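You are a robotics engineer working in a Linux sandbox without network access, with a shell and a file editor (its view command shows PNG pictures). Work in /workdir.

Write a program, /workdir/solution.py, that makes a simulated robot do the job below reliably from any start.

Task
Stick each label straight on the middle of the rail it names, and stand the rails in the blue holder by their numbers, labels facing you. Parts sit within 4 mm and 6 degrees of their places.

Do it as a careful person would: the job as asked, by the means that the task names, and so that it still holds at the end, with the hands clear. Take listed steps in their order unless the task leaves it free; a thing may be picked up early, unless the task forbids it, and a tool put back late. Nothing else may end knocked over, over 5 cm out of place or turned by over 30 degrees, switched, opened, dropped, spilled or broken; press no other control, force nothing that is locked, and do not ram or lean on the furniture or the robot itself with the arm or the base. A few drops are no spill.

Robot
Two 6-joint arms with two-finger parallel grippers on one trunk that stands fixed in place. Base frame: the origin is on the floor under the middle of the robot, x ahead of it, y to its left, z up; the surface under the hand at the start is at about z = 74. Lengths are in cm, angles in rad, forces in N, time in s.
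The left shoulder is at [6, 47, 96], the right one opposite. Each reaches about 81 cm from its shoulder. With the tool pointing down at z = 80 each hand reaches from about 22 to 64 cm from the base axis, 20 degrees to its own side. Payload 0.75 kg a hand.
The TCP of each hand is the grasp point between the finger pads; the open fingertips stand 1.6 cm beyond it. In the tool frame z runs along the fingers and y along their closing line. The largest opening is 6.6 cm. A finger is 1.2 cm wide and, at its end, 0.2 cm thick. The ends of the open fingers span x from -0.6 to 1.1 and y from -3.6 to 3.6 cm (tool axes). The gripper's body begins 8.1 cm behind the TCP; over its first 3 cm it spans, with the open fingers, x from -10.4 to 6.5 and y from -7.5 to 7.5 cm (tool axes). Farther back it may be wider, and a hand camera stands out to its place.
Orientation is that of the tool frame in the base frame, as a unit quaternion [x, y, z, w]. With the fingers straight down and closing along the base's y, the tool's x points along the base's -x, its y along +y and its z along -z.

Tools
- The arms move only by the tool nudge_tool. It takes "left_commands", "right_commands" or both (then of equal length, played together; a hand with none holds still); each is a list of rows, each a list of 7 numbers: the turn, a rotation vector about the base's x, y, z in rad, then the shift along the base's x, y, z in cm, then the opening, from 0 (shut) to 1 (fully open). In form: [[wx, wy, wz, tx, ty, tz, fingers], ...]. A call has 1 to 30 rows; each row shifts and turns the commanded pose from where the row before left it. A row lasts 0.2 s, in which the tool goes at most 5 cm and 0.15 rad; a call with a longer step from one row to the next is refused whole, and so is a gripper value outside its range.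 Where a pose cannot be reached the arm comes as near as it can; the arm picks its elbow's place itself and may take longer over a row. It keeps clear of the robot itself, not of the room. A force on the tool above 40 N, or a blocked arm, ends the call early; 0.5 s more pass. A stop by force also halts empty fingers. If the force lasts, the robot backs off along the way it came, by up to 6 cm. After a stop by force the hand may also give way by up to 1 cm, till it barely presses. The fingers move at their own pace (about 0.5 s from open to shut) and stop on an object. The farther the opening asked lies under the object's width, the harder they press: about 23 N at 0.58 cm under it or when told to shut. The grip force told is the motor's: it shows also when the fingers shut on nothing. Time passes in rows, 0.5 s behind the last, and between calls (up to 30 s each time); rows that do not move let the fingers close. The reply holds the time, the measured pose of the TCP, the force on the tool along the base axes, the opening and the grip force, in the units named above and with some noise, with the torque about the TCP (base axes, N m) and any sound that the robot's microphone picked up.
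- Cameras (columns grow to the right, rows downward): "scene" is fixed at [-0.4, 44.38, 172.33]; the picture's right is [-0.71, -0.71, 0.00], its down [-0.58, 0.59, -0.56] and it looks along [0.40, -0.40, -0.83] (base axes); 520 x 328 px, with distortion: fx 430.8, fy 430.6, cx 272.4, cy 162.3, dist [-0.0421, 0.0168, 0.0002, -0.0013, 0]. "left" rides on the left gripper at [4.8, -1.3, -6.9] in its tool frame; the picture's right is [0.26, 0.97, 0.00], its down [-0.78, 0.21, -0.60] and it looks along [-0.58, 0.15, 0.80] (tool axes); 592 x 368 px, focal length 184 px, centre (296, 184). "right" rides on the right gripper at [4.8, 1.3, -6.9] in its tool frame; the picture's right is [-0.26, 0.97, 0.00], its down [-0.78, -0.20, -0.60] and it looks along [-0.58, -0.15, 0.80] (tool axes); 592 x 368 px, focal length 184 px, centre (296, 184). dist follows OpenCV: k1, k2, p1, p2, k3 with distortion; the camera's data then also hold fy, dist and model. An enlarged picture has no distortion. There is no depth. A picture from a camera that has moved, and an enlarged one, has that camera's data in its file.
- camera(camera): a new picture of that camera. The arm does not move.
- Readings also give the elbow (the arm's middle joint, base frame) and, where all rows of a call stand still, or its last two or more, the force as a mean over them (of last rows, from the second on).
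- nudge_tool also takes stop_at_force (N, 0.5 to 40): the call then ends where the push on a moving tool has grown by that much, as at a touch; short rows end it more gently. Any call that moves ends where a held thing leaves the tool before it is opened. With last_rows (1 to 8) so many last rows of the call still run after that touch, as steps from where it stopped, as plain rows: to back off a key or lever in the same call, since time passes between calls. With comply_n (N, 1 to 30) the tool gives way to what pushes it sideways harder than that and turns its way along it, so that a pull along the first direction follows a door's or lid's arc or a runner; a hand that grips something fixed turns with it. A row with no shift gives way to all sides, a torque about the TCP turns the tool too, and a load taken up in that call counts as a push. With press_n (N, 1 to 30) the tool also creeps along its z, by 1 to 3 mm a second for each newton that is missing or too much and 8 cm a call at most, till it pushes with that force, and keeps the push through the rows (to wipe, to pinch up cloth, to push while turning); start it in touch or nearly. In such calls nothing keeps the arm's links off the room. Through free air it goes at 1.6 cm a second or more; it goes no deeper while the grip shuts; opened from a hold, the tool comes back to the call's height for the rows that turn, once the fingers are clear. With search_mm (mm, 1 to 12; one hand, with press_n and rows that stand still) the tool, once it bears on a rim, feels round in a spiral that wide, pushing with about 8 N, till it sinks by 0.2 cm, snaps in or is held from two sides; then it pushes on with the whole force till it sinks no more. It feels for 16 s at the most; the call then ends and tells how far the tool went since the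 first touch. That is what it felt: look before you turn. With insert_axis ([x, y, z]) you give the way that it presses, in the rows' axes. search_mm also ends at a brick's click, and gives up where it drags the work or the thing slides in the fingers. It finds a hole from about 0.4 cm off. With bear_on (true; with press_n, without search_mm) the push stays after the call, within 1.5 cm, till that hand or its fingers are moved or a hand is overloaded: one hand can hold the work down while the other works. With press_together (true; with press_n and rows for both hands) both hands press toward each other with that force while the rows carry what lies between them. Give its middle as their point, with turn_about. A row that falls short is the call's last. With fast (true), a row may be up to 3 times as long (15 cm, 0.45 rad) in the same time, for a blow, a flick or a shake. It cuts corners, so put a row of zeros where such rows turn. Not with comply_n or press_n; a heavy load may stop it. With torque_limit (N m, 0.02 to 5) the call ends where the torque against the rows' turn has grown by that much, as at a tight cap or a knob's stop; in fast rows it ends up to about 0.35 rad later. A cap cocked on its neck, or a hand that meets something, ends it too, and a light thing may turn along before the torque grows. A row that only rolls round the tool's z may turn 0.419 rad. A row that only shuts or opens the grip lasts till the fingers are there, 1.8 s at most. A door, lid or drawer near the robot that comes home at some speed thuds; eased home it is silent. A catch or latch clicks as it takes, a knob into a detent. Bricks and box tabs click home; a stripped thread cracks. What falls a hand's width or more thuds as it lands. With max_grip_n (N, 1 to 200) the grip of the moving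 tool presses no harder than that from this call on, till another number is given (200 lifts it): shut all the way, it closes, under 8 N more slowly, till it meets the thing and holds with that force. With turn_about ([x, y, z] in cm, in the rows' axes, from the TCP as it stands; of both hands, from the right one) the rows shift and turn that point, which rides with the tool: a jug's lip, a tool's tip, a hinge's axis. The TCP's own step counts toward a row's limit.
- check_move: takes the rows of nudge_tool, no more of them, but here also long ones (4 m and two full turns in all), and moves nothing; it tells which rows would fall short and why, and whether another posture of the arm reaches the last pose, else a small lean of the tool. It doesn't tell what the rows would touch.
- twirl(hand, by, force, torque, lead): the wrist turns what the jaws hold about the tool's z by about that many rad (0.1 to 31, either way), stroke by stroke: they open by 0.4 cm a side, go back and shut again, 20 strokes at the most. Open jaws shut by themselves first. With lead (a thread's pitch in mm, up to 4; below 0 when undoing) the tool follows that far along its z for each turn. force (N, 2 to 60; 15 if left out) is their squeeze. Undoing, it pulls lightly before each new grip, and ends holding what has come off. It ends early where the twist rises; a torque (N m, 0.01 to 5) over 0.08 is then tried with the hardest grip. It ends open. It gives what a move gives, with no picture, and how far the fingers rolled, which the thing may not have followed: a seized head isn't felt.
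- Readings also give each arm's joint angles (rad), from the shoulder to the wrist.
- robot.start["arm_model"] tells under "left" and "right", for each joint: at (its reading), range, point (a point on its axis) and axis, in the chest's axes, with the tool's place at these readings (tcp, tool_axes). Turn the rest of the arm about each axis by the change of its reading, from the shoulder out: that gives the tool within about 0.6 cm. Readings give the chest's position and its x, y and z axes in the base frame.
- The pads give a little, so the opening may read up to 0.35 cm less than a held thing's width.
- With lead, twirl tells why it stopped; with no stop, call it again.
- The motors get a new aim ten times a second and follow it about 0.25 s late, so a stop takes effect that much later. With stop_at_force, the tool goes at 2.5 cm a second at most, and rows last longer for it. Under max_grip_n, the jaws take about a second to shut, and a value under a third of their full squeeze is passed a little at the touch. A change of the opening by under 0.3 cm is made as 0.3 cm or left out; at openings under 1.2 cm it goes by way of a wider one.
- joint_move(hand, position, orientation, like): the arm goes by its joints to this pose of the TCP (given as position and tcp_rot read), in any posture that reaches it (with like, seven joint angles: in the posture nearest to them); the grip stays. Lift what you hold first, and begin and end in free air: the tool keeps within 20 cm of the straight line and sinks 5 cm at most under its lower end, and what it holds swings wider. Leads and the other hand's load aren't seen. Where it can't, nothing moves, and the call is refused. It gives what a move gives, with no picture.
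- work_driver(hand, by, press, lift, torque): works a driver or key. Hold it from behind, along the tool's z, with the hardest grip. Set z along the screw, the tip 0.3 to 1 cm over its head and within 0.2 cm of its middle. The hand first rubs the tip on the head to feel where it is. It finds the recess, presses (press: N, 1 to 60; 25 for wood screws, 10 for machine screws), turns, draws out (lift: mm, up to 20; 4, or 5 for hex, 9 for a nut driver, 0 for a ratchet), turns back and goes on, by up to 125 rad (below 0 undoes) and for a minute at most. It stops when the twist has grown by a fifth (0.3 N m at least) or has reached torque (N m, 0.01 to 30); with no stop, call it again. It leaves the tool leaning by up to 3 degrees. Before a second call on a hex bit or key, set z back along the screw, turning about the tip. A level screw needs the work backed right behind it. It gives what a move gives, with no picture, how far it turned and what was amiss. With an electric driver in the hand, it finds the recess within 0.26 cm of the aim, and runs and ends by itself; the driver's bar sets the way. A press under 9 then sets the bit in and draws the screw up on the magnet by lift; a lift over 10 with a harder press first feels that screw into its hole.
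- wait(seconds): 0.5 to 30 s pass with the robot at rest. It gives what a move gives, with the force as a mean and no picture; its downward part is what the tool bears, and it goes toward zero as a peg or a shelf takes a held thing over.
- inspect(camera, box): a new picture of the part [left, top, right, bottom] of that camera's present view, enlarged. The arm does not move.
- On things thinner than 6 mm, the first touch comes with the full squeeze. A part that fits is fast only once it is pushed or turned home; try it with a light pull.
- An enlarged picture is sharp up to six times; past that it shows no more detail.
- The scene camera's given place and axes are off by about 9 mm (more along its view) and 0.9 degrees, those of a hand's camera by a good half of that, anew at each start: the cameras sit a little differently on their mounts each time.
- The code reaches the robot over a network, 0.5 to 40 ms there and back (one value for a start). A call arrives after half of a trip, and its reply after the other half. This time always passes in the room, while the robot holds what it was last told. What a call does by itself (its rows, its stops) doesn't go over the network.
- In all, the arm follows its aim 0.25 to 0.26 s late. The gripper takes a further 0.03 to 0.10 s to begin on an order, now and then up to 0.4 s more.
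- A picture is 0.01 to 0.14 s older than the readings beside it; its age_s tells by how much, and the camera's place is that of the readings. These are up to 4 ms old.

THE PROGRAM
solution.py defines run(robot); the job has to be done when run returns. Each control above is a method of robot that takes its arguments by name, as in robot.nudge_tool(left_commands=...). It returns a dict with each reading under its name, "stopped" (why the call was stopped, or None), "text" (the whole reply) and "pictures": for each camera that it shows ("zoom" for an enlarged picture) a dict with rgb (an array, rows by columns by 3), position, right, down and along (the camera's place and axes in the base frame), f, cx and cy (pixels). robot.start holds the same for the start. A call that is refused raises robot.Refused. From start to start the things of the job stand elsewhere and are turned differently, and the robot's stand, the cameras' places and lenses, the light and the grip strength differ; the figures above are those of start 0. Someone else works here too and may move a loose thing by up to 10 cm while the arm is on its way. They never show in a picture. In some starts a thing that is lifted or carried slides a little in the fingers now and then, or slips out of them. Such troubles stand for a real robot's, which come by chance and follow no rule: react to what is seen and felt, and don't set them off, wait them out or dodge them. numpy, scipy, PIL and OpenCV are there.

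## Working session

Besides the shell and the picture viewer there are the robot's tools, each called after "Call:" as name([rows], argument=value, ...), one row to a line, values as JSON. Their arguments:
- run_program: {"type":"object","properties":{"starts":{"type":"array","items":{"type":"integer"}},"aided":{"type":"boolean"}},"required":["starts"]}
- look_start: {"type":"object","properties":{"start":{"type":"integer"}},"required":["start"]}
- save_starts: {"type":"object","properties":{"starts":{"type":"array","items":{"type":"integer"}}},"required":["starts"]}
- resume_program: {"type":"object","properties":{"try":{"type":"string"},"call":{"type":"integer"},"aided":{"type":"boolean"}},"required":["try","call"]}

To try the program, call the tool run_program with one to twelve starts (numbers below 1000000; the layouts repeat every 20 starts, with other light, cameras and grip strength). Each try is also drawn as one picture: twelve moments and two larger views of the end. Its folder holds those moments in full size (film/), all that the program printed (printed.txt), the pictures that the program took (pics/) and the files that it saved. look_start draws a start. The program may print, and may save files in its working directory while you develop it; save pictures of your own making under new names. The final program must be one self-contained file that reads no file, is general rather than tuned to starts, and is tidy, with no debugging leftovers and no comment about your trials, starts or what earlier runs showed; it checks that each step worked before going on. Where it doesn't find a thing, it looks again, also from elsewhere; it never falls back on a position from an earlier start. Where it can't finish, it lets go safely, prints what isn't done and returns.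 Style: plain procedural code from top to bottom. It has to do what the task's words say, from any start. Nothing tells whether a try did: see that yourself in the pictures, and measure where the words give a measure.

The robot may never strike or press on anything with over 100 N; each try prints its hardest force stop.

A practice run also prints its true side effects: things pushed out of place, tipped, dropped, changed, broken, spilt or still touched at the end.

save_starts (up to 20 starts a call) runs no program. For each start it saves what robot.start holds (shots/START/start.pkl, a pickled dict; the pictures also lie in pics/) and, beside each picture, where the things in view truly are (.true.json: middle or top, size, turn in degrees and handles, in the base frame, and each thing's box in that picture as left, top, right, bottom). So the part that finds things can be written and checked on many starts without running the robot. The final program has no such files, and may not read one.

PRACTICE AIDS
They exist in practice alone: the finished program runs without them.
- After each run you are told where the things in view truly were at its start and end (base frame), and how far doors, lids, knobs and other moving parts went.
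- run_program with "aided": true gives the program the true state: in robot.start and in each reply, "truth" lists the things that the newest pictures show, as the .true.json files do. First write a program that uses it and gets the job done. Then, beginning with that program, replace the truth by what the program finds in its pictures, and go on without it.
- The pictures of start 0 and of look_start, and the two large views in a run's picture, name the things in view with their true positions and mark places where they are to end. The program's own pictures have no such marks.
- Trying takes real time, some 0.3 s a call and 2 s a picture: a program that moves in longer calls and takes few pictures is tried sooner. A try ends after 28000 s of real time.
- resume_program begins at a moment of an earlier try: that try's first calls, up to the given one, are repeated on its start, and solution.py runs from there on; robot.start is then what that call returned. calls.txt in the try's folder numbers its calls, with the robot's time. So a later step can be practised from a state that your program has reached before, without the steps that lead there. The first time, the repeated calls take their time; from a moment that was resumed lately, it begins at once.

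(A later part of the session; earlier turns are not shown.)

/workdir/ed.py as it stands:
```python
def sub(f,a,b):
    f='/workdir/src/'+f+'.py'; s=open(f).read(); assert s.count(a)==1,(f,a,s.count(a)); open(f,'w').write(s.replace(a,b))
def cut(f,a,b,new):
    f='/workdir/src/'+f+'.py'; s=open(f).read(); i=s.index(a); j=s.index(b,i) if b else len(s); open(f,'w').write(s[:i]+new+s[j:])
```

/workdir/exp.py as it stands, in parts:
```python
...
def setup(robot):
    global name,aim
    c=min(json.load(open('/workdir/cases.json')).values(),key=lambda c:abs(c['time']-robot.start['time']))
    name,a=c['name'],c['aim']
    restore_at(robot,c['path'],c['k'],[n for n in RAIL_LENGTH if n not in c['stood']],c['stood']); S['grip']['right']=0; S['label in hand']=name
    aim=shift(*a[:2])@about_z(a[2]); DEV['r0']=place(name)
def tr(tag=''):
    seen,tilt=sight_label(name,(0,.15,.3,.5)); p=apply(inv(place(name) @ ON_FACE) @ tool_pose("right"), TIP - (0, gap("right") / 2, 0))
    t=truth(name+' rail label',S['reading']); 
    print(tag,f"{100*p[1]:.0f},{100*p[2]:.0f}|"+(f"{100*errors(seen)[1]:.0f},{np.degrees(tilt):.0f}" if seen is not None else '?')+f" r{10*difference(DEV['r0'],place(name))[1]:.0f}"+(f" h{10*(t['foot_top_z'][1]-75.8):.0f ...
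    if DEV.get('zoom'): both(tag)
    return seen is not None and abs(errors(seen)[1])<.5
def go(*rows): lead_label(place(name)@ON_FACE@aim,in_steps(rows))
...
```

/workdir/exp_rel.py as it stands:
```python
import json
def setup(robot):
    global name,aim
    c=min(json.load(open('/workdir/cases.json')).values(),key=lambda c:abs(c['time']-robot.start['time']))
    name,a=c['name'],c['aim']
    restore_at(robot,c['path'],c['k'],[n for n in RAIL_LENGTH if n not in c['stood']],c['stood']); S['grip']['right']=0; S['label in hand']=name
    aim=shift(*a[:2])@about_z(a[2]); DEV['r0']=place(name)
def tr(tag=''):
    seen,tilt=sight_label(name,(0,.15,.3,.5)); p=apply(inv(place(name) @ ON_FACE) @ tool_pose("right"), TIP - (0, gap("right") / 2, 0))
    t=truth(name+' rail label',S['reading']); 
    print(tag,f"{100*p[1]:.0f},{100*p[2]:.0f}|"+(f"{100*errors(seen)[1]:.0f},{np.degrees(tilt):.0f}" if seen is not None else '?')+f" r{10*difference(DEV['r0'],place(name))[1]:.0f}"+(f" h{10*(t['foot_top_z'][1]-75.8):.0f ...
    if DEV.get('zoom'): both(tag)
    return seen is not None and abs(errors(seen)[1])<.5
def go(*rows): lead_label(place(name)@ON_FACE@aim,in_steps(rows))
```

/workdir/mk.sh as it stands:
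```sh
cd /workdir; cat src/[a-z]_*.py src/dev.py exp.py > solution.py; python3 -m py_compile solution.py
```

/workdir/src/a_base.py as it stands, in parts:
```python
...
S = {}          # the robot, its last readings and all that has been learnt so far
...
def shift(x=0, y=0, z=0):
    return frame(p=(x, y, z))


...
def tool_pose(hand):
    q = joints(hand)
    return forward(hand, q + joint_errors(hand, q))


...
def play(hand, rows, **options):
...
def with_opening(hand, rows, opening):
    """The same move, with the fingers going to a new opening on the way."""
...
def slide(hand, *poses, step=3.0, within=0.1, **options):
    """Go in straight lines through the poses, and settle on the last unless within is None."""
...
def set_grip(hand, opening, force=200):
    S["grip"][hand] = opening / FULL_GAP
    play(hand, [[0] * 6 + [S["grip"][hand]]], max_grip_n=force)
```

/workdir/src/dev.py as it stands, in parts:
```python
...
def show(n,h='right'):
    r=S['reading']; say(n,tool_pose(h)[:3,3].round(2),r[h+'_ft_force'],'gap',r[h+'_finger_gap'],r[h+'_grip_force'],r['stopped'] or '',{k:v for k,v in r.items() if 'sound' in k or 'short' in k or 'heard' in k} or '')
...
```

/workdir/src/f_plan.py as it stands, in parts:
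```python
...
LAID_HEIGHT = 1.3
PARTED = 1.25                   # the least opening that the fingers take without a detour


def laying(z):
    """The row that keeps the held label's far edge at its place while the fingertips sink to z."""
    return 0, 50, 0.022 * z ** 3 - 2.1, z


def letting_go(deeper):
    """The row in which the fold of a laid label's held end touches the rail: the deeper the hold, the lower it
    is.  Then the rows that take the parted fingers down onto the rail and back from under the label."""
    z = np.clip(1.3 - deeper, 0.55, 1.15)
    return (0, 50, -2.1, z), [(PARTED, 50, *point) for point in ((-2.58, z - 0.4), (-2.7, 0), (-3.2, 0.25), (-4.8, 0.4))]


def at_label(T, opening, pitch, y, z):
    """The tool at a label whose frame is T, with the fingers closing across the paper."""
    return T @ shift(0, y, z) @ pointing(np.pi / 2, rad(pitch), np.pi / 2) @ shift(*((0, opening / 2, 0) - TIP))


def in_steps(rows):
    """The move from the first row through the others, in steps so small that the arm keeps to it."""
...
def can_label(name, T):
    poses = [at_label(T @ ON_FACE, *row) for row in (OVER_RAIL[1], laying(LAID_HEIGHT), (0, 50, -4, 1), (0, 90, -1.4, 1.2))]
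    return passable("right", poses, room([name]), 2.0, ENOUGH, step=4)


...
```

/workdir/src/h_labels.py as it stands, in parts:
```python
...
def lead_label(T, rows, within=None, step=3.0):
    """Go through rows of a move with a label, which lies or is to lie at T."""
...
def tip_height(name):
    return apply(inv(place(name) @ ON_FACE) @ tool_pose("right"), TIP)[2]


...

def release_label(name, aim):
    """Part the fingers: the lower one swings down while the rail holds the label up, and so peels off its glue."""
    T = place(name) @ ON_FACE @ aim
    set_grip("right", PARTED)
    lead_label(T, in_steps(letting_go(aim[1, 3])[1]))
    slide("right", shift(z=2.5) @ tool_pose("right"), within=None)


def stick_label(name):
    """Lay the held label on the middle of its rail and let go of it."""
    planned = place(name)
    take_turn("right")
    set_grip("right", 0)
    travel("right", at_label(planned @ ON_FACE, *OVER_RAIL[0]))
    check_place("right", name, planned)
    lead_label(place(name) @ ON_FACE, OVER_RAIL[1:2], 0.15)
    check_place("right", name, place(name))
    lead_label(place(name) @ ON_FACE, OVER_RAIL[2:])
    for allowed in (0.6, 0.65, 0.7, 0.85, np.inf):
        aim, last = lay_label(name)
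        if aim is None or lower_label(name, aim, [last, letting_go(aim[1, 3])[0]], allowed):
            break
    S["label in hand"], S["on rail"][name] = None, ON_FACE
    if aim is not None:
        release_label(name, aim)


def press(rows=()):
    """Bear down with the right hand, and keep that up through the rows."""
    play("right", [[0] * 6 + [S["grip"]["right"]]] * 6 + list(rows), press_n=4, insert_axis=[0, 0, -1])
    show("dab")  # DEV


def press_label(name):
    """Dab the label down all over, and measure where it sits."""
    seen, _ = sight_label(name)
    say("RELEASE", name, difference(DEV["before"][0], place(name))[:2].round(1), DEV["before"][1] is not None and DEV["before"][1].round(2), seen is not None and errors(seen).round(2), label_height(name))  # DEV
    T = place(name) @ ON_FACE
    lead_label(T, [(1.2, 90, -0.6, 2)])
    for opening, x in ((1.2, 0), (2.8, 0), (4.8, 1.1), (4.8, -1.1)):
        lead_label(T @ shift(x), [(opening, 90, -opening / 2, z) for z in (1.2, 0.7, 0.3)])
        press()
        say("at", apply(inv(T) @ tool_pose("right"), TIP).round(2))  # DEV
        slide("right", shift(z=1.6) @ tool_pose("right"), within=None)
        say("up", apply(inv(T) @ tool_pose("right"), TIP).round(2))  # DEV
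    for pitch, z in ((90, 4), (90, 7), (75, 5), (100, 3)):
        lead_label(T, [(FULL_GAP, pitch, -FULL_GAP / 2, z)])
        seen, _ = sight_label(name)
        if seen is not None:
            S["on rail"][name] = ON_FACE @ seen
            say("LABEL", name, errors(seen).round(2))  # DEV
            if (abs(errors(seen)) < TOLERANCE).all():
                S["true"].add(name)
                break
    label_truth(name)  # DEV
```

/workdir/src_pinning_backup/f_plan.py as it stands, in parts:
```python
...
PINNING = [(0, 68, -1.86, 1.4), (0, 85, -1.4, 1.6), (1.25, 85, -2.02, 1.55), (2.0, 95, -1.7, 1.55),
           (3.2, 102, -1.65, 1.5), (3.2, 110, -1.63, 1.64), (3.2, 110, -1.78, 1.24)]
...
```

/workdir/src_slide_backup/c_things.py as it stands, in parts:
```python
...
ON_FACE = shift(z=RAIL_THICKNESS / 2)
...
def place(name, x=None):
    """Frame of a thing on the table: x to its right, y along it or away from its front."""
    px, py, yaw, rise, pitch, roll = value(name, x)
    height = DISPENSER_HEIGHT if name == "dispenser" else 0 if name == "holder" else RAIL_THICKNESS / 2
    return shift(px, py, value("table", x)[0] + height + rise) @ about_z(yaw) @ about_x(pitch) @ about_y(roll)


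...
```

```bash
cd /workdir && cat > e2.py <<'EOF'
from ed import *
cut('f_plan','def letting_go(','def at_label(','''def lowered(deeper):
    """The row in which the fold of a laid label's held end touches the rail: the deeper the hold, the lower."""
    return 0, 50, -2.1, np.clip(1.3 - deeper, 0.55, 1.15)


''')
sub('f_plan','PARTED = 1.25                   # the least opening that the fingers take without a detour\n','PINNING = [(1.25, 50, -2.58, 0.6), (1.25, 50, -2.75, 0.15), (2.8, 85, -3.9, 0.2), (3.2, 97, -4.2, 0.45)]\n')
sub('f_plan','(0, 50, -4, 1), (0, 90, -1.4, 1.2))','(0, 50, -3, 1), (0, 97, -2.6, 1.2))')
cut('h_labels','def release_label(','def stick_label(','''def press(rows=()):
    """Bear down with the right hand, and keep that up through the rows."""
    play("right", [[0] * 6 + [S["grip"]["right"]]] * 6 + list(rows), press_n=4, insert_axis=[0, 0, -1])
    show("dab")  # DEV


def release_label(name, aim):
    """Let the label's end sink with the lower finger and roll the hand till the other finger pins the label.
    Then the lower one can be drawn off the glue without taking label and rail along."""
    set_grip("right", PINNING[0][0])
    lead_label(place(name) @ ON_FACE @ aim, in_steps(PINNING))
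    back = tool_pose("right")[:3, 1] * (PINNING[-1][0] - 6.4) / 2
    press(with_opening("right", [[0, 0, 0, *back, 0]], 6.4))
    slide("right", shift(z=2.5) @ tool_pose("right"), within=None)


''')
s=open('src/h_labels.py').read(); i=s.rindex('def press(rows'); j=s.index('def press_label'); open('src/h_labels.py','w').write(s[:i]+s[j:])
sub('h_labels','letting_go(aim[1, 3])[0]','lowered(aim[1, 3])')
EOF
python3 e2.py; cat exp_rel.py - > exp.py <<'EOF'
def run(robot):
    setup(robot); tr('laid')
    go(laying(tip_height(name)),lowered(aim[1,3])); tr('low')
    T=place(name)@ON_FACE@aim
    set_grip('right',1.25)
    for k,row in enumerate(in_steps(PINNING)):
        lead_label(T,[row])
        if k%2: tr(int(row[1]))
    DEV['zoom']=1; tr('end')
    back = tool_pose("right")[:3, 1] * (PINNING[-1][0] - 6.4) / 2
    press(with_opening("right", [[0, 0, 0, *back, 0]], 6.4)); tr('wide')
    slide("right", shift(z=2.5) @ tool_pose("right"), within=None); tr('up')
EOF
bash mk.sh
```

```text
(no output)
```

Call:
resume_program(try="120_start131", call=139, aided=true)

```text
start 131: the program ran to its end; ended at 235 s after 42 calls; force stops 0; side effects: none; picture: runs/124_start131/film.png
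truly, at the start (base frame, cm): walnut rail middle [32.2, -9.0, 74.9], turned -81.0 degrees; walnut rail label middle [31.0, -59.3, 81.6], turned -56.0 degrees; white rail middle [43.7, 18.5, 74.9], turned -44.0 degrees; white rail label middle [24.3, -49.3, 81.6], turned -56.0 degrees; oak rail middle [34.2, 1.4, 74.9], turned -100.0 degrees; oak rail label middle [34.3, -64.3, 81.6], turned -56.0 degrees; grey rail middle [27.2, -31.7, 74.9], turned -27.0 degrees; grey rail label middle [27.7, -54.3, 81.6], turned -56.0 degrees; labelling leaflet middle [69.2, -27.3, 87.3], turned -87.0 degrees; part label dispenser middle [32.8, -54.5, 77.7], turned -56.0 degrees
truly, at the end (base frame, cm): walnut rail middle [32.2, -9.0, 74.9], turned -81.0 degrees; walnut rail label middle [31.0, -59.3, 81.6], turned -56.0 degrees; white rail middle [43.7, 18.5, 74.9], turned -44.0 degrees; white rail label middle [24.3, -49.3, 81.6], turned -56.0 degrees; oak rail middle [34.2, 1.4, 74.9], turned -100.0 degrees; oak rail label middle [34.3, -64.3, 81.6], turned -56.0 degrees; grey rail middle [30.4, -28.7, 74.9], turned -164.0 degrees; grey rail label middle [30.5, -28.5, 75.8], turned -164.0 degrees; part label dispenser middle [32.8, -54.5, 77.7], turned -56.0 degrees; labelling leaflet middle [69.2, -27.3, 87.3], turned -87.0 degrees
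laid -192,109|-6,1 r3 h18 t5 f2;low -188,87|-7,0 r5 h16 t0 f1;50 -232,20|-3,0 r7 h10 t0 f2;61 -275,9|-10,0 r7 h7 t0 f-3;73 -302,17|-9,0 r7 h1 t0 f-3;85 -351,15|-12,0 r7 h1 t0 f-3;97 -396,46|-16,0 r8 h1 t0 f-3;end -398,46|-17,1 r8 h1 t0 f-3;wide -685,90|99,0 r8 h1 t0 f6;up -803,276|-25,9 r20 h1 t0 f-5;
```

Call:
resume_program(try="120_start140", call=149, aided=true)

```text
start 140: the program ran to its end; ended at 235 s after 42 calls; force stops 0; side effects: none; picture: runs/125_start140/film.png
truly, at the start (base frame, cm): walnut rail middle [40.4, 14.3, 74.9], turned -93.0 degrees; walnut rail label middle [30.7, -40.0, 81.6], turned -115.0 degrees; white rail middle [49.1, 38.4, 74.9], turned -83.0 degrees; white rail label middle [35.8, -29.1, 81.6], turned -115.0 degrees; oak rail middle [37.3, 25.0, 74.9], turned -81.0 degrees; oak rail label middle [28.2, -45.4, 81.6], turned -115.0 degrees; grey rail middle [33.8, -11.0, 74.9], turned -5.0 degrees; grey rail label middle [33.3, -34.6, 81.6], turned -115.0 degrees; part label dispenser middle [35.8, -39.0, 77.7], turned -115.0 degrees; labelling leaflet middle [67.5, -6.6, 87.3], turned -85.0 degrees
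truly, at the end (base frame, cm): walnut rail middle [40.4, 14.3, 74.9], turned -93.0 degrees; walnut rail label middle [30.7, -40.0, 81.5], turned -115.0 degrees; white rail middle [49.1, 38.4, 74.9], turned -83.0 degrees; white rail label middle [35.8, -29.1, 81.5], turned -115.0 degrees; oak rail middle [37.3, 25.0, 74.9], turned -81.0 degrees; oak rail label middle [28.2, -45.4, 81.5], turned -115.0 degrees; grey rail middle [28.9, -12.3, 74.9], turned -2.0 degrees; grey rail label middle [28.7, -12.4, 75.8], turned 180.0 degrees; part label dispenser middle [35.8, -39.0, 77.7], turned -115.0 degrees; labelling leaflet middle [67.5, -6.6, 87.3], turned -85.0 degrees
laid -154,90|6,5 r1 h19 t3 f-4;low -149,87|7,5 r1 h19 t3 f-1;50 -197,51|11,5 r-2 h15 t16 f2;61 -215,16|7,5 r-5 h12 t5 f-0;73 -234,11|15,10 r-6 h13 t12 f-0;85 -248,8|15,3 r-7 h13 t3 f-4;97 -256,51|4,6 r-9 h13 t0 f-0;end -261,51|6,2 r-8 h13 t0 f-0;wide -657,98|18,0 r3 h1 t0 f6;up -654,242|21,0 r3 h1 t0 f-4;
```

```bash
cd /workdir && cat src/e_survey.py
```

```text
# ---------------------------------------------------------------- looking round

# TCP (y toward the arm's own side), heading toward the middle, pitch and roll in degrees
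LOOKOUTS = [((32, 15, 106), 20, 92, 0), ((36, 10, 104), 0, 92, -90), ((38, 33, 104), 0, 88, -90),
            ((40, 25, 104), 15, 75, 0), ((32, 47, 106), 0, 92, 0)]
MORE_LOOKOUTS = [((40, 55, 104), 0, 80, -90), ((34, 8, 100), 60, 85, 0), ((34, 25, 100), 0, 108, 0),
                 ((42, 40, 105), 10, 68, 0), ((42, 10, 104), 25, 72, 0), ((34, 30, 100), 30, 95, 90)]
FINGER_BOX = (148, 92, 444, 276)
THINGS = ("holder", "dispenser", *RAIL_LENGTH)
PRINT = np.array([(x, y, 0) for y in np.arange(1.0, 2.9, 0.1) for x in np.arange(-1.85, 1.9, 0.1)])
NUMERALS = {1: [[(0.15, 0.72), (0.52, 0.92), (0.52, 0.08)], [(0.12, 0.08), (0.92, 0.08)]],
            2: [[(0.14, 0.72), (0.27, 0.9), (0.7, 0.9), (0.84, 0.7), (0.66, 0.48), (0.14, 0.08), (0.9, 0.08)]],
            3: [[(0.14, 0.75), (0.3, 0.92), (0.7, 0.92), (0.83, 0.72), (0.6, 0.53), (0.38, 0.53), (0.7, 0.5),
                 (0.86, 0.28), (0.7, 0.08), (0.28, 0.08), (0.1, 0.25)]],
            4: [[(0.7, 0.02), (0.7, 0.93), (0.1, 0.29), (0.98, 0.29)]]}


def lookout(hand, where, heading, pitch, roll):
    side = 1 if hand == "left" else -1
    return shift(where[0], side * where[1], where[2]) @ pointing(-side * rad(heading), rad(pitch), -side * rad(roll))


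def park(hand):
    travel(hand, lookout(hand, *LOOKOUTS[-1]), 1.5)


def take_turn(hand):
    """The arms work one at a time: the other one waits over its own side."""
    if S["working"] not in (hand, None):
        park(S["working"])
    S["working"] = hand


def survey():
    """Find everything, and learn on the way how the arms and cameras really sit."""
    for hand in HANDS:
        park(hand)
    views = []
    for hand in ("right", "left"):
        take_turn(hand)
        close_ups = []
        for k, stand in enumerate(LOOKOUTS):
            travel(hand, lookout(hand, *stand), 1.5)
            set_grip(hand, (FULL_GAP, 3.5)[k % 2])
            close_ups.append(look(hand, FINGER_BOX))
            set_grip(hand, FULL_GAP)
            views.append(look(hand))
        measure_fingers(hand, close_ups)
    for view in views:
        view["hidden"] = finger_mask(view)
        view["shows"] = [name for name in THINGS if discover(view, name)]
    for hand, stand in product(("right", "left"), MORE_LOOKOUTS):
        if len(S["where"]) < len(THINGS):
            take_turn(hand)
            travel(hand, lookout(hand, *stand), 1.5)
            views.append(look(hand))
            views[-1]["shows"] = [name for name in THINGS if discover(views[-1], name)]
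    missing = [name for name in THINGS if name not in S["where"]]
    if "holder" in missing or "dispenser" in missing:
        raise Trouble("can't find the " + " or the ".join(missing))
    for view, name in product(views, list(S["where"])):       # by now, parts of things can be told apart too
        if name not in view["shows"]:
            refine(view, name)
    map_table(views)


def viewpoints(hand, point, distance):
    """Free poses from which the camera looks down at a point, the best first."""
    radial, obstacles = yaw_of(point - SHOULDER[hand]), room()
    load = LABEL_BALLS if S["label in hand"] and hand == "right" else None
    for pitch in (95, 80, 65):
        for heading, roll in ((0, 0), (0, 90), (0, -90), (45, 0), (-45, 0), (45, 90), (-45, -90)):
            T = shift(*point) @ pointing(radial + rad(heading), rad(pitch), rad(roll)) @ shift(z=-distance)
            if passable(hand, [T], obstacles, FULL_GAP, 3, load):
                yield T


def search(name, hands):
    """Look for a thing that isn't where it was: from over its last place, then from all the lookouts."""
    last = place(name)[:3, 3] if name in S["index"] else np.array([35.0, 0, 75])
    stands = [(hand, T) for hand in hands for T in list(viewpoints(hand, last, 24))[:2]]
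    stands += [(hand, lookout(hand, *stand)) for hand in hands for stand in LOOKOUTS + MORE_LOOKOUTS]
    for hand, T in stands:
        take_turn(hand)
        travel(hand, T, 1.5)
        view = look(hand)
        if discover(view, name):
            for other in [other for other, where in S["where"].items() if where == "table" and other != name]:
                find(view, other)
            return
        if name in S["on rail"] and is_standing(view, name):
            S["where"][name] = "holder"
            return
    raise DeadEnd(f"can't find the {name}")


def doubt(name):
    """Allow for a thing having shifted a little, or for the arm erring otherwise in a new posture."""
    i = S["index"][name]
    S["P"][i, i] += np.diag(np.square((0.5, 0.5, 0.04, *np.multiply((0.2, 0.02, 0.02), leans(name)))))


def sight(view, name):
    """Measure a thing afresh; True if the picture fixes its place well."""
    hand = view["hand"]
    doubt(name)
    if not find(view, name):
        return False
    _, H = sensitivity(lambda x: inv(camera_pose(view, x)) @ place(name, x), [hand, hand + " camera", name], S["x"])
    return np.diag(H @ S["P"] @ H.T)[:2].max() < 0.15 ** 2


def best_match(cost):
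    """The one-to-one pairing of rows with columns that costs least."""
    return min(permutations(range(len(cost))), key=lambda p: sum(row[k] for row, k in zip(cost, p)))


def label_patch(view, T, area):
    """The tones in a part of the label that lies at T."""
    x, y = np.meshgrid(np.linspace(*area[:2], 24), np.linspace(*area[2:], 32))
    return tones(sample(view["light"], pixels(view, apply(inv(camera_pose(view)) @ T, np.dstack([x, y, 0 * x])))))


def shades(view, points):
    """The lightness at points given in the camera's axes, and which of them are in sight."""
    uv = pixels(view, points)
    return sample(np.log(view["light"].mean(2)), uv), sample(view["hidden"], uv, 1) == 0


def copy_print(view, T):
    """The print on the upper part of the label that lies at T."""
    spread = np.diag(np.square((0.2, 0.2, 0.02, 0.005, 0.005, 0.01)))
    seen = fit_edges(view, LABEL_MODEL, inv(camera_pose(view)) @ T, spread, (3, 2, 2), view["hidden"])["pose"]
    return shades(view, apply(seen, [PRINT]))[0][0]


def match_print(view, name, T, tilts=(0,)):
    """Find the upper end of a label that lies near T, and may rise behind that end.  Returns its
    x, y, turn and tilt from there, or None if it isn't seen."""
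    end, across, back = inv(camera_pose(view)) @ T @ shift(y=3), PRINT[:, 0], PRINT[:, 1] - 3
    guesses = np.array(list(product(np.arange(-1, 1.1, 0.2), np.arange(-1.6, 1.7, 0.2), (-0.08, 0, 0.08), tilts)))
    steps = np.array(list(product((0, -1, 1), repeat=4))) * (0.1, 0.1, 0.04, 0.08 * (len(tilts) > 1))
    for k in range(14):
        x, y, yaw, tilt = guesses.T[..., None]
        c, s, along = np.cos(yaw), np.sin(yaw), back * np.cos(tilt)
        got, seen = shades(view, apply(end, np.dstack([x + c * across - s * along, y + s * across + c * along,
                                                       -back * np.sin(tilt)])))
        share = seen.mean(1, keepdims=True) + 1e-6
        a, b = ((v - (v * seen).mean(1, keepdims=True) / share) * seen for v in (got, S["print"][name]))
        likeness = (a * b).sum(1) / np.maximum(norm(a, axis=1), 0.25 * norm(b, axis=1) + 1e-6) / (norm(b, axis=1) + 1e-6)
        likeness *= np.minimum(share[:, 0] / 0.35, 1)
        best = guesses[likeness.argmax()]
        guesses = np.maximum(best + steps * 0.8 ** k, (-9, -9, -9, 0))
    say("match", name, best[:2].round(2), np.degrees(best[2:]).round(1), likeness.max().round(2))  # DEV
    return best if likeness.max() > 0.75 else None


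def read_labels(views):
    """Which rail each label names, by its swatch, and which number it bears."""
    numerals = []
    for strokes in NUMERALS.values():
        canvas = np.zeros((32, 24), np.uint8)
        cv2.polylines(canvas, [np.int32(np.multiply(s, (24, 32))) for s in strokes], False, 255, 4)
        numerals.append(cv2.GaussianBlur(np.float32(canvas), (0, 0), 1.5).ravel())
    colour_cost, number_cost, prints = np.zeros((4, 4)), np.zeros((4, 4)), []
    for k in range(4):
        T = place("dispenser") @ label_slot(k)
        clear = [view for view in views if (kinds_at(view, apply(
            inv(camera_pose(view)) @ T, [rectangle(-2, 2, 1, 3)])) != KINDS.index("unseen")).all()]
        if not clear:
            return False
        prints.append(np.mean([copy_print(view, T) for view in clear], axis=0))
        for view in clear:
            paper = np.median(label_patch(view, T, (-1.9, -1.7, -2.5, 2.5)), axis=(0, 1))
            swatch = np.median(label_patch(view, T, (0.3, 1.4, 1.4, 2.4)), axis=(0, 1)) - paper
            colour_cost[k] += [norm((swatch + COLOURS["white"][0] - COLOURS[name][0]) * (1, 2, 2))
                               for name in RAIL_LENGTH]
            ink = -label_patch(view, T, (-1.62, -0.3, 1.1, 2.78))[..., 0].ravel()
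            number_cost[k] -= np.corrcoef(ink, numerals)[0, 1:]
    names = [list(RAIL_LENGTH)[k] for k in best_match(colour_cost)]
    S["on liner"], S["print"] = {name: label_slot(k) for k, name in enumerate(names)}, dict(zip(names, prints))
    S["number"] = {name: k + 1 for name, k in zip(names, best_match(number_cost))}
    say(colour_cost.round(1).tolist(), number_cost.round(1).tolist(), S["number"])  # DEV
    return True


def study_labels():
    """Look closely at the labels from several sides, which also trues up the right arm."""
    take_turn("right")
    views = []
    for heading, pitch, roll, distance in ((0, 95, 0, 14), (35, 70, 0, 14), (-35, 75, 90, 14), (10, 75, 90, 9),
                                           (-35, 75, 0, 14), (0, 85, 0, 20), (0, 85, -90, 18), (0, 70, 0, 20)):
        T = place("dispenser") @ pointing(rad(90 + heading), rad(pitch), rad(roll)) @ shift(-2, 0, -distance)
        if passable("right", [T], room(), FULL_GAP, 2):
            travel("right", T, 1.0)
            before, view = place("dispenser"), look("right")
            if not (discover(view, "dispenser") or refine(view, "dispenser")):
                search("dispenser", ["right"])
            views = views + [view] if norm(difference(before, place("dispenser"))[:2]) < 1.5 else []
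            if len(views) >= 3 and read_labels(views):
                return
    if not read_labels(views):
        raise Trouble("can't read the labels")
```

```bash
cd /workdir && cat src/c_things.py; sed -n '/^def fit_edges/,/^def calibrate/p' src/b_see.py
```

```text
# ---------------------------------------------------------------- the things

RAIL_LENGTH = {"grey": 15.0, "oak": 18.0, "white": 21.0, "walnut": 24.0}
RAIL_WIDTH, RAIL_THICKNESS = 5.5, 1.8
LABEL_PITCH, OVERHANG, DISPENSER_HEIGHT = 6.0, 2.4, 7.55
POCKET_PITCH, HOLDER_HEIGHT, POCKET_FLOOR = 7.17, 4.8, 0.8
SWATCH = (-0.07, 1.75, 1.07, 2.78)
LABEL_MODEL = np.vstack([outline(rectangle(-2, 2, -3, 3), 1), outline(rectangle(*SWATCH), -1)])
ON_FACE = shift(z=RAIL_THICKNESS / 2)
PLATFORM = (shift(-15, 0, 80.5), np.array([33.0, 60.0, 3.0]))       # the robot's own


def place(name, x=None):
    """Frame of a thing on the table: x to its right, y along it or away from its front."""
    px, py, yaw, rise, pitch, roll = value(name, x)
    height = DISPENSER_HEIGHT if name == "dispenser" else 0 if name == "holder" else RAIL_THICKNESS / 2
    return shift(px, py, value("table", x)[0] + height + rise) @ about_z(yaw) @ about_x(pitch) @ about_y(roll)


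def set_place(name, T, spread=(0.3, 0.3, 0.02), leaning=False):
    """Things lie flat, but for a rail that has fallen on something."""
    lean = np.array([T[2, 3] - value("table")[0] - RAIL_THICKNESS / 2, *np.arcsin(0.999 * T[2, 1::-1]) * (1, -1)])
    add_unknown(name, [T[0, 3], T[1, 3], yaw_of(T[:2, 0]), *lean * leaning],
                [*spread, *np.multiply((0.4, 0.05, 0.05), leaning)])
    S["where"][name] = "table"


def leans(name):
    return S["where"].get(name) == "table" and value(name)[3:].any()


def label_slot(k):
    return shift((k - 1.5) * LABEL_PITCH)


def pocket(number, x=None):
    return place("holder", x) @ shift((number - 2.5) * POCKET_PITCH, 0, POCKET_FLOOR)


def standing(name, x=None):
    """Frame of a rail that stands in its pocket with the label to the front."""
    return pocket(S["number"][name], x) @ shift(z=RAIL_LENGTH[name] / 2) @ about_x(np.pi / 2)


def in_hand(x=None):
    """The held rail's frame in the tool's; it may have slid and turned between the pads."""
    pads = shift(*apply(S["grasp"], TIP - (0, 0, 0.7)))
    return inv(S["grasp"]) @ pads @ small_move(value("slip", x)) @ inv(pads)


def pose(name):
    where = S["where"][name]
    return place(name) if where == "table" else standing(name) if where == "holder" else tool_pose(where) @ in_hand()


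def shape(name):
    """The boxes that make up a thing: middle and half sizes."""
    if name == "holder":
        return [(shift(z=2.4), np.array([14.75, 2.0, 2.4])), (shift(z=0.4), np.array([17.2, 3.3, 0.4]))]
    if name == "dispenser":
        return [(shift(0, 4.15, -3.8), np.array([12.5, 4.75, 3.75]))]
    return [(np.eye(4), np.array([RAIL_WIDTH, RAIL_LENGTH[name], RAIL_THICKNESS]) / 2)]


def boxes(but=()):
    return [PLATFORM] + [(pose(name) @ B, half) for name in S["where"] if name not in but for B, half in shape(name)]


def corners(half):
    return np.array([(a, b, c) for a in (1, -1) for b in (1, -1) for c in (1, -1)]) * half


def blocked(eye, points, obstacles, grow):
    """Which points are hidden from the eye by one of the boxes."""
    hit = np.zeros(points.shape[:-1], bool)
    for B, half in obstacles:
        start = apply(inv(B), eye)
        way = apply(inv(B), points) - start + 1e-9
        near, far = (-np.sign(way) * (half + grow) - start) / way, (np.sign(way) * (half + grow) - start) / way
        hit |= np.maximum(near.max(-1), 0) < np.minimum(far.min(-1), 1)
    return hit


def model_of(name):
    """All the edges of a thing."""
    if name == "dispenser":
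        parts = [outline(rectangle(-11.95, 11.95, -0.6, 8.38), 1, 0.4, (1, 2, 3))]
        parts += [moved(LABEL_MODEL, T) for T in S["on liner"].values()]
    elif name == "holder":
        parts = [outline(rectangle(-14.73, 14.73, -2, 2, HOLDER_HEIGHT), 0, 0.5, (1, 2, 3)),
                 outline(rectangle(-17.2, 17.2, -3.3, 3.3, POCKET_FLOOR), 0, 0.8)]
        for k in range(4):
            middle = shift((k - 1.5) * POCKET_PITCH)
            parts += [moved(outline(rectangle(-3.11, 3.11, -1.21, 1.21, HOLDER_HEIGHT), -1, 0.35), middle),
                      moved(outline(rectangle(-1.53, 1.53, 1.12, 3.97, 2.0), 1), middle @ about_x(np.pi / 2))]
    else:
        ends = corners(shape(name)[0][1])
        parts = [edge(a, b, np.zeros(3), 0, int(norm(a - b) * (2.5 if a[1] != b[1] else 4)))[1:-1]
                 for a in ends for b in ends if (a != b).sum() == 1 and (a >= b).all()]
    return np.vstack(parts)


def with_label(name):
    """A thing's edges and those of its label, which tell its ends apart; on white only the swatch shows."""
    if name not in S["on rail"]:
        return model_of(name)
    label = outline(rectangle(*SWATCH), -1, 0.12) if name == "white" else LABEL_MODEL
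    return np.vstack([model_of(name), moved(label, S["on rail"][name])])


def in_sight(view, name, T, model):
    """The part of a thing's model that nothing hides when the thing is at T."""
    eye, points = camera_pose(view)[:3, 3], apply(T, model[:, :3])
    own = [(T @ B, half) for B, half in shape(name)]
    return model[~blocked(eye, points, own, -0.04) & ~blocked(eye, points, boxes([name]), 0.15)]


# ---------------------------------------------------------------- finding things by colour

# lightness, warmth and greenness (logarithms of colour ratios) less those of the table, and their spreads
COLOURS = {"table": ((-0.05, 0, 0), (0.4, 0.1, 0.03)), "walnut": ((-0.45, 0.25, -0.14), (0.25, 0.09, 0.04)),
           "white": ((0.62, 0, -0.095), (0.18, 0.12, 0.035)), "oak": ((0.06, 0.59, -0.055), (0.3, 0.12, 0.04)),
           "grey": ((-0.1, -0.045, -0.1), (0.22, 0.08, 0.03)), "holder": ((-0.3, -0.95, -0.17), (0.5, 0.22, 0.07))}
KINDS = list(COLOURS) + ["other", "unseen"]
CELL = 0.5
GRID = np.stack(np.meshgrid(np.arange(0, 90, CELL), np.arange(-90, 70, CELL)), -1)


def tones(light):
    r, g, b = np.moveaxis(np.log(light - 8), -1, 0)
    return np.stack([(r + g + b) / 3, r - b, g - (r + b) / 2], -1)


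def kinds(view):
    """For each pixel, the index in KINDS of what it looks like."""
    if "kinds" not in view:
        c = tones(cv2.GaussianBlur(view["light"], (0, 0), 1))
        green = (c[..., 2] > 0.055) & (np.abs(c[..., 1] - 0.1) < 0.3) & (view["hidden"] == 0)
        if green.mean() > 0.04:
            S["table tones"][view["hand"]] = np.median(c[green], axis=0)
        c = c - S["table tones"][view["hand"]]
        unlike = [norm((c - mean) / spread, axis=2) for mean, spread in COLOURS.values()]
        view["kinds"] = np.argmin(unlike + [np.full(green.shape, 2.7)], axis=0).astype(np.uint8)
        view["kinds"][view["hidden"] > 0] = KINDS.index("unseen")
    return view["kinds"]


def kinds_at(view, points):
    """The kinds that are seen at points given in the camera's axes."""
    uv = pixels(view, points).astype(np.float32)
    uv[points[..., 2] < 1] = -9
    return cv2.remap(kinds(view), uv[..., 0], uv[..., 1], cv2.INTER_NEAREST, borderValue=KINDS.index("unseen"))


def from_above(view, height, but):
    """The picture's kinds laid on a level plane over the table."""
    points = np.dstack([GRID, np.full(GRID.shape[:2], value("table")[0] + height)])
    C = camera_pose(view)
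    plan = kinds_at(view, apply(inv(C), points))
    slanting = norm(points - C[:3, 3], axis=2) > 2.2 * (C[2, 3] - points[0, 0, 2])
    plan[slanting | blocked(C[:3, 3], points, boxes(but), 0)] = KINDS.index("unseen")
    return plan


def spot(view, name):
    """Where in the picture a patch of the thing's colour and size lies; None if nowhere."""
    if name == "holder":
        kind, height, inner, outer = "holder", 3.0, (14.5, 1.8), (19.0, 5.0)
    elif name == "dispenser":
        kind, height, inner, outer = "white", DISPENSER_HEIGHT, (11.6, 4.2), (12.6, 5.1)
    else:
        half = shape(name)[0][1][:2]
        kind, height, inner, outer = name, RAIL_THICKNESS, half - 0.3, half + 0.7
    plan = from_above(view, height, [name])
    alike = (plan == KINDS.index(kind)).astype(np.float32)
    inside = 2 * alike - (plan != KINDS.index("unseen"))
    around = np.float32([{"table": 1, "oak": 0, "walnut": 0, "unseen": 0, kind: -2}.get(k, -1) for k in KINDS])[plan]
    if alike.sum() * CELL ** 2 < 1.5 * inner[0] * inner[1]:
        return None
    steps = np.arange(-44, 45) * CELL
    square, best = np.stack(np.meshgrid(steps, steps), -1), (1.0, None)
    for yaw in rad(np.arange(-180, 0, 4)):
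        local = square @ about_z(yaw)[:2, :2]
        off = np.abs(local)
        body, ring = (off < inner).all(2), (off < np.add(outer, 1.5)).all(2) & (off > outer).any(2)
        if name == "dispenser":
            ring &= local[..., 1] > -inner[1]       # the labels stand out there
        elif name in S["on rail"]:
            body &= (off > (2.3, 3.3)).any(2)
        filled, framed = cv2.filter2D(inside, -1, body / body.sum()), cv2.filter2D(around, -1, ring / ring.sum())
        score = (filled + framed) * (filled > 0.55) * (framed > 0.25)
        if score.max() > best[0]:
            best = score.max(), shift(*GRID.reshape(-1, 2)[score.argmax()], value("table")[0] + height / 2) @ about_z(yaw)
    if best[1] is None:
        return None
    return best[1] @ (shift(y=-3.7) if name == "dispenser" else np.eye(4))


def looks_like(view, name, T):
    """Whether the ends of a thing at T, in the camera's axes, would lie on pixels of its colour."""
    if name == "holder":
        kind, points = name, [(x, y, HOLDER_HEIGHT) for x in (11, 12, 13, 14) for y in (-1.6, 1.6)]
    elif name == "dispenser":
        kind, points = "white", [(x, y, 0) for x in (8, 9, 10, 11) for y in (4, 5, 6, 7.5)]
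    else:
        kind, points = name, [(x, RAIL_LENGTH[name] / 2 - y, 0.9) for x in (-2, 0, 2) for y in (0.6, 1.4, 2.2, 3.5)]
    points = apply(T, np.r_[points, np.multiply(points, (1, -1, 1) if name in RAIL_LENGTH else (-1, 1, 1))])
    C = camera_pose(view)
    seen = kinds_at(view, points[None])[0][~blocked(C[:3, 3], apply(C, points), boxes([name]), 0.3)]
    return (seen == KINDS.index(kind)).sum() >= 0.75 * (seen != KINDS.index("unseen")).sum()


def refine(view, name, fits=None):
    """Measure a thing near its known place; given a list, only put the fit in there."""
    def accept(fit):
        alike = looks_like(view, name, fit["pose"]) or (
            fits is None and fit["share"] > 0.85 and np.diag(fit["noise"])[:2].max() < 0.2 ** 2)
        if alike and fits is not None:
            fits.append(fit)
        return alike and fits is None

    hand, way = view["hand"], camera_pose(view)[:3, 3] - place(name)[:3, 3]
    model = in_sight(view, name, place(name), model_of(name) if fits is None else with_label(name))
    return norm(way) < np.clip(way[2] / 0.45, 25, 58) and measure(
        view, model, lambda x: inv(camera_pose(view, x)) @ place(name, x),
        [hand, hand + " camera", name, "table"], view["hidden"], least=(60, 0.62), accept=accept)


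def look_alikes(view, name, T):
    """The poses at which a thing looks much as it does lying at T."""
    if name not in RAIL_LENGTH:
        return [T @ shift(k * (POCKET_PITCH if name == "holder" else LABEL_PITCH)) for k in (0, -1, 1)]
    ray = camera_pose(view)[:3, 3] - T[:3, 3]
    return [shift(*ray / ray[2] * RAIL_LENGTH[name] / 2 * abs(np.sin(tilt))) @ T @ about_z(yaw) @ about_x(tilt)
            for yaw in ((0, np.pi) if name in S["on rail"] else (0,))
            for tilt in rad((0, 5, -5, 12, -12, 19, -19, 27, -27) if name in S["fallen"] else (0,))]


def discover(view, name):
    """Look for a thing anywhere in the picture; if it isn't where it was, forget its old place."""
    guess, hand, fits = spot(view, name), view["hand"], []
    if guess is None:
        return False
    known = S["where"].get(name) == "table" and name not in S["lost"]
    if known and name in RAIL_LENGTH and guess[:2, 0] @ place(name)[:2, 0] < 0:
        guess = guess @ about_z(np.pi)
    before = S["x"].copy(), S["P"].copy(), dict(S["index"]), dict(S["where"])
    for T in look_alikes(view, name, guess) + ([place(name)] if known else []):
        set_place(name, T, (0.7, 0.7, 0.04), leaning=T[2, 2] < 0.999)
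        refine(view, name, fits)
    S["x"], S["P"], S["index"], S["where"] = before
    merit, fit = max(((f["count"] * f["share"], f) for f in fits), key=lambda pair: pair[0], default=(0, None))
    if fit is None or fit["share"] < 0.7:
        return False
    finding = (lambda x: inv(camera_pose(view, x)) @ place(name, x), [hand, hand + " camera", name, "table"],
               fit["pose"], fit["noise"])
    if known and learn(*finding):
        S["merit"][name] = max(merit, S["merit"][name])
        return True
    if known and merit < S["merit"][name] and (name == "holder" or fit["share"] < 0.8):     # the holder is fixed
        return False
    T, S["merit"][name] = camera_pose(view) @ fit["pose"], merit
    set_place(name, T, (5, 5, 0.3), leaning=name in S["fallen"] and T[2, 3] > guess[2, 3] + 0.35)
    learn(*finding)
    return True


def is_standing(view, name):
    """Whether a rail is seen in its pocket, where it may lean a little."""
    foot = shift(y=-RAIL_LENGTH[name] / 2)
    model = moved(in_sight(view, name, standing(name), model_of(name)), inv(foot))
    eye = apply(inv(standing(name)), camera_pose(view)[:3, 3])
    if len(model) < 60 or norm(eye) > 35 or eye[2] < 0.2 * norm(eye):
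        return False
    expected = inv(camera_pose(view)) @ standing(name) @ foot
    fit = search_edges(view, model, expected, np.diag(np.square((0.25, 0.2, 0.25, 0.03, 0.02, 0.015))), view["hidden"])
    off = difference(expected, fit["pose"])
    good = fit["count"] > 60 and fit["share"] > 0.82 and norm(off[:3]) < 1.2 and norm(off[3:]) < 0.17
    note(view, model, fit, ["standing"], good); say("standing", off.round(2), fit["count"], round(fit["share"], 2))  # DEV
    return good


def find(view, name):
    return (S["where"].get(name) == "table" and refine(view, name)) or discover(view, name)


def begin(robot):
    S.clear()
    S.update({"robot": robot, "reading": robot.start, "x": np.zeros(0), "P": np.zeros((0, 0)),
              "on liner": {k: label_slot(k) for k in range(4)}, "label in hand": None, "working": None, "pushed": 0,
              "to clutter": np.where(GRID[..., 0] < 50, 50 - GRID[..., 0], 0)})
    S.update({key: set() for key in ("lost", "fallen", "true")})
    S.update({key: {} for key in ("index", "grip", "lead", "mount", "where", "merit", "on rail", "missed", "table tones")})
    add_unknown("table", [74.0], [0.15])
    for hand in HANDS:
        S["grip"][hand], S["lead"][hand] = 1.0, np.zeros(6)
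        S["mount"][hand] = inv(forward(hand, joints(hand))) @ camera_frame(robot.start["pictures"][hand])
        S["table tones"][hand] = np.array([4.7, 0.1, 0.1])
        add_unknown(hand, np.zeros(8), [0.008, 0.012, 0.012, 0.03, 0.025, 0.05, 0.004, 0.006])
        add_unknown(hand + " camera", np.zeros(6), [0.3, 0.3, 0.7, 0.008, 0.008, 0.008])
def fit_edges(view, model, expected, spread, radii, hidden, start=None):
    """The pose, in the camera's axes, that lays the model on the picture's edges.  spread is the
    covariance of the expected pose."""
    T, stiffness = (expected if start is None else start), inv(spread)
    for radius in radii:
        found, normal, weight, seen = find_edges(view, model, T, radius, hidden)
        for share in (0.6, 0.4, 0.3, 0.25):
            points = apply(T, model[:, :3])
            error = ((pixels(view, points) - found) * normal).sum(1)
            depth = np.maximum(points[:, 2:], 0.5)
            slope = (np.c_[normal, -(normal * points[:, :2]).sum(1) / depth[:, 0]] * view["f"] / depth) @ T[:3, :3]
            J = np.c_[slope, np.cross(model[:, :3], slope)]
            scale = max(0.7, radius * share)
            w = weight / (1 + (error / scale) ** 2) ** 2 / (4 * scale ** 2)
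            information = J.T @ (J * w[:, None])
            T = T @ small_move(-np.linalg.solve(information + stiffness,
                                                J.T @ (w * error) + stiffness @ difference(expected, T)))
    good = (weight > 0.2) & (np.abs(error) < 1.2)
    return dict(pose=T, information=information, good=good, seen=seen, count=good.sum(),
                share=good.sum() / max(seen.sum(), 1))


def search_edges(view, model, expected, spread, hidden):
    """Like fit_edges, but from several first guesses where the expected pose is vague."""
    points = model[::7, :3]
    uv = pixels(view, apply(expected, points))
    inside = (uv > 0).all(1) & (uv < view["rgb"].shape[1::-1]).all(1)
    root, chance = np.linalg.cholesky(spread), np.random.default_rng(0)
    guesses = [expected @ small_move(root @ chance.normal(size=6)) for _ in range(48)]
    blur = np.mean([norm(pixels(view, apply(T, points)) - uv, axis=1)[inside].mean() for T in guesses]
                   ) if inside.any() else 0
    radii = [r for r in (12, 8, 5) if r < 2.5 * blur + 3] + [3, 2, 2]
    best = fit_edges(view, model, expected, 4 * spread, radii, hidden)
    starts = [(expected, (3, 2, 2))] + [(T, radii) for T in guesses[:max(0, int(2 * blur - 6))]]
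    for T, radii in starts:
        if best["share"] > 0.87 and best["count"] > 40:
            break
        best = max(best, fit_edges(view, model, expected, 4 * spread, radii, hidden, T), key=lambda f: f["count"])
    return best


def measure(view, model, pose_of, names, hidden, slack=(0.05, 0.003), least=(30, 0.55), accept=None):
    """Find a model near where the filter expects it in the picture, and learn from that."""
    if len(model) < least[0]:
        return False
    expected, H = sensitivity(pose_of, names, S["x"])
    floor = np.diag(np.repeat(slack, 3) ** 2)
    fit = search_edges(view, model, expected, H @ S["P"] @ H.T + 4 * floor, hidden)
    fit["noise"] = inv(fit["information"] + np.diag([0.01] * 3 + [1] * 3)) + floor
    ok = (fit["count"] >= least[0] and fit["share"] >= least[1] and (accept is None or accept(fit))
          and learn(pose_of, names, fit["pose"], fit["noise"]))
    note(view, model, fit, names, ok)  # DEV
    return ok


def fingers_model(opening):
    return np.vstack([edge(*on_finger([a, b, (0.15, 0.6, -0.6)], side, opening), -1, count)[1:-1]
                      for side in (1, -1) for a, b, count in FINGER_EDGES])


def measure_fingers(hand, views):
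    """Learn how the camera sits, from the pose at which it finds the fingers best in all the pictures."""
    def pose_of(x):
        return inv(mount(hand, x))

    def fits_near(T):
        spread = np.diag(np.repeat((0.03, 0.003), 3) ** 2)
        return [fit_edges(view, fingers_model(view["gap"]), T, spread, (3, 2), None) for view in views]

    expected, H = sensitivity(pose_of, [hand + " camera"], S["x"])
    found = [search_edges(view, fingers_model(view["gap"]), shift(*off) @ expected, H @ S["P"] @ H.T, None)["pose"]
             for view, off in zip(cycle(views), product((0, -0.6, 0.6), (0, -0.6, 0.6), (0, -1.2, 1.2)))]
    best = max(found, key=lambda T: sum(fit["count"] for fit in fits_near(T)))
    add_unknown(hand + " camera", difference(S["mount"][hand], inv(best)), np.repeat((0.05, 0.005), 3))
    for view in views:
        measure(view, fingers_model(view["gap"]), pose_of, [hand + " camera"], None, (0.015, 0.002), (50, 0.7))
```

```bash
cd /workdir && cat src/g_rails.py
```

```text
# ---------------------------------------------------------------- handling the rails

def check_place(hand, name, planned):
    """Measure a thing that the hand is about to work on; it has to be where the plan has it."""
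    here = tool_pose(hand)
    seen = sight(look(hand), name)
    if not seen:
        slide(hand, shift(z=3) @ here, within=None)
        search(name, [hand] + [other for other in HANDS if other != hand])
    off = difference(planned, place(name))
    say("check", name, off[[0, 1, 5]].round(2), seen)  # DEV
    if S["where"][name] != "table" or norm(off[:2]) > 1.5 or norm(off[3:]) > 0.12:
        raise Trouble(f"the {name} is not where it was")
    if not seen:
        take_turn(hand)
        travel(hand, here, 0.15)


def grips(hand, name):
    """Whether the rail is between the fingers; if not, it has to be looked for."""
    if abs(gap(hand) - RAIL_WIDTH) < 0.35:
        return True
    if S["where"][name] == hand:
        set_place(name, pose(name))
        S["fallen"].add(name)
    S["lost"].add(name)
    return False


def check_grip(hand, name):
    if not grips(hand, name):
        raise Trouble(f"the {name} rail is not in the fingers")


def mask_held(view, name):
    cover(view, view["hidden"], apply(inv(mount(view["hand"])) @ in_hand(), corners(shape(name)[0][1])), 2)
    return view


def sight_held(hand, name, box=None):
    """Measure how the rail lies in the hand; returns the picture, or None if it doesn't show that."""
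    for part in (box, None):
        check_grip(hand, name)
        view = look(hand, part)
        for scale, share in ((1, 0.86), (4, 0.75), (1, 0.6)):
            add_unknown("slip", value("slip") * (0, 1, 1, 1, 0, 0),
                        (0.05, 0.25 * scale, 0.15 * scale, 0.04 * scale, 0.01, 0.01))
            if measure(view, in_sight(view, name, pose(name), model_of(name)),
                       lambda x: inv(mount(hand, x)) @ in_hand(x), ["slip", hand + " camera"], view["hidden"],
                       least=(40, share)):
                say("slip", value("slip").round(2))  # DEV
                return view
        say("held rail not measured")  # DEV
        set_grip(hand, 0)
    check_grip(hand, name)
    return None


def check_held(hand, name, box=None):
    view = sight_held(hand, name, box)
    if view is None:
        raise Trouble(f"can't see how the {name} rail lies in the hand")
    return view


def haul(hand, name, poses):
    """Take the held rail through poses."""
    if not slide(hand, *[T @ inv(in_hand()) for T in poses], step=2.0, within=None):
        raise Trouble(f"the {hand} arm was stopped with the {name} rail")


def take(hand, name, G):
    """Grip a lying rail across its width."""
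    planned = place(name)
    take_turn(hand)
    set_grip(hand, FULL_GAP)
    travel(hand, UP @ planned @ G)
    check_place(hand, name, planned)
    slide(hand, shift(z=2.4) @ place(name) @ G, within=0.15)
    check_place(hand, name, place(name))
    if not creep(hand, place(name) @ G):
        raise Trouble(f"the fingers met something at the {name} rail")
    set_grip(hand, 0)
    show("shut", hand)  # DEV
    check_grip(hand, name)
    S["where"][name], S["grasp"], S["way"] = hand, G, [place(name)]
    add_unknown("slip", np.zeros(6), np.zeros(6))


def put_down(hand, name, T):
    """Lay the held rail at T, from over it, and let go."""
    sight_held(hand, name)
    slide(hand, shift(z=1.2) @ T @ inv(in_hand()), within=0.25)
    slide(hand, shift(z=0.05) @ T @ inv(in_hand()), step=1.0, within=None)
    check_grip(hand, name)
    set_place(name, pose(name))
    set_grip(hand, FULL_GAP)
    S["fallen"].discard(name)
    slide(hand, UP @ tool_pose(hand), within=None)
    check_place(hand, name, place(name))


def put_back(hand, name):
    """Take a held rail back the way it came and let go of it."""
    check_grip(hand, name)
    nearest = 1 + np.argmin([norm(difference(pose(name), T) * (1, 1, 1, 15, 15, 15)) for T in S["way"][1:]])
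    travel(hand, S["way"][nearest] @ inv(in_hand()))
    haul(hand, name, S["way"][nearest:0:-1])
    put_down(hand, name, S["way"][0])


def carry(name, hand, G, lift, goal):
    planned = place(name)
    take(hand, name, G)
    S["way"] += [place(name) @ inv(planned) @ T for T in lift]
    haul(hand, name, S["way"][1:])
    check_held(hand, name)
    travel(hand, UP @ goal @ G)
    put_down(hand, name, goal)


def shove(name, hand, G, way):
    """Push a rail along the table, out of a tight spot."""
    planned = place(name)
    take_turn(hand)
    set_grip(hand, 4)
    travel(hand, UP @ planned @ G)
    check_place(hand, name, planned)
    set_grip(hand, 0)
    T = place(name)
    if creep(hand, T @ G):
        creep(hand, T @ way @ shift(*0.8 * unit(way[:3, 3])) @ G, 0.7)
        set_place(name, T @ way, (0.7, 0.7, 0.1))
    slide(hand, UP @ tool_pose(hand), within=None)
    set_grip(hand, 4)
    check_place(hand, name, T @ way)


def sight_over_holder(hand, name):
    """Measure the held rail and the holder; False if the holder doesn't show."""
    view = check_held(hand, name, FINGER_BOX)
    seen = refine(mask_held(view, name), "holder")
    if not seen:
        doubt("holder")
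        seen = refine(mask_held(look(hand), name), "holder")
    say("end", apply(inv(over_pocket(name, 0) @ shift(y=-RAIL_LENGTH[name] / 2)) @ pose(name), (0, -RAIL_LENGTH[name] / 2, 0)).round(2), S["reading"][hand + "_ft_force"])  # DEV
    return seen


def insert(hand, name):
    """Line the rail up over its pocket and lower it; where it catches on the rim, lift it and try
    again a little aside."""
    for x, z in ((0, 0), (0, 0), (0, 1), (0, -1), (1, 0), (-1, 0), (1, 1), (-1, -1), (1, -1), (-1, 1)):
        aside, seen = shift(0.45 * x, 0, 0.4 * z), False
        for height in (1.2, 0.7):
            slide(hand, over_pocket(name, height) @ aside @ inv(in_hand()), step=1.0, within=0.12 * height)
            seen |= sight_over_holder(hand, name)
        if not seen:
            S["lost"].add("holder")
            raise Trouble(f"the holder is not under the {name} rail")
        for height in (0.45, 0.2, -0.05):
            slide(hand, over_pocket(name, height) @ aside @ inv(in_hand()), within=None)
        for depth in (0.9, 2.4, HOLDER_HEIGHT - POCKET_FLOOR):
            slide(hand, over_pocket(name, -depth) @ aside @ inv(in_hand()), step=1.0, within=None)
            sight_over_holder(hand, name)
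            if over_pocket(name, 0)[2, 3] - pose(name)[2, 3] < 0.7 * depth - 0.15:
                break
        else:
            return
    raise Trouble(f"the {name} rail won't go into its pocket")


def stand(name, hand, G, twist, drag):
    """Take a rail by its top end, raise it and lower it into its pocket."""
    take(hand, name, G)
    poses = raising(name, place(name), twist, drag)
    S["way"] = poses + way_to_holder(name, poses[-1])
    haul(hand, name, S["way"][1:CLEAR_OF_TABLE + 1])
    check_held(hand, name, FINGER_BOX)
    haul(hand, name, S["way"][CLEAR_OF_TABLE + 1:-1])
    slide(hand, S["way"][-2] @ inv(in_hand()), step=1.0, within=0.5)
    haul(hand, name, S["way"][-1:])
    doubt("holder")
    sight_over_holder(hand, name)
    insert(hand, name)
    set_grip(hand, 6.3)
    S["where"][name] = "holder"
    slide(hand, tool_pose(hand) @ shift(z=-4), within=None)
    if not is_standing(look(hand), name):
        S["lost"].add(name)
        raise Trouble(f"the {name} rail doesn't stand in its pocket")
```

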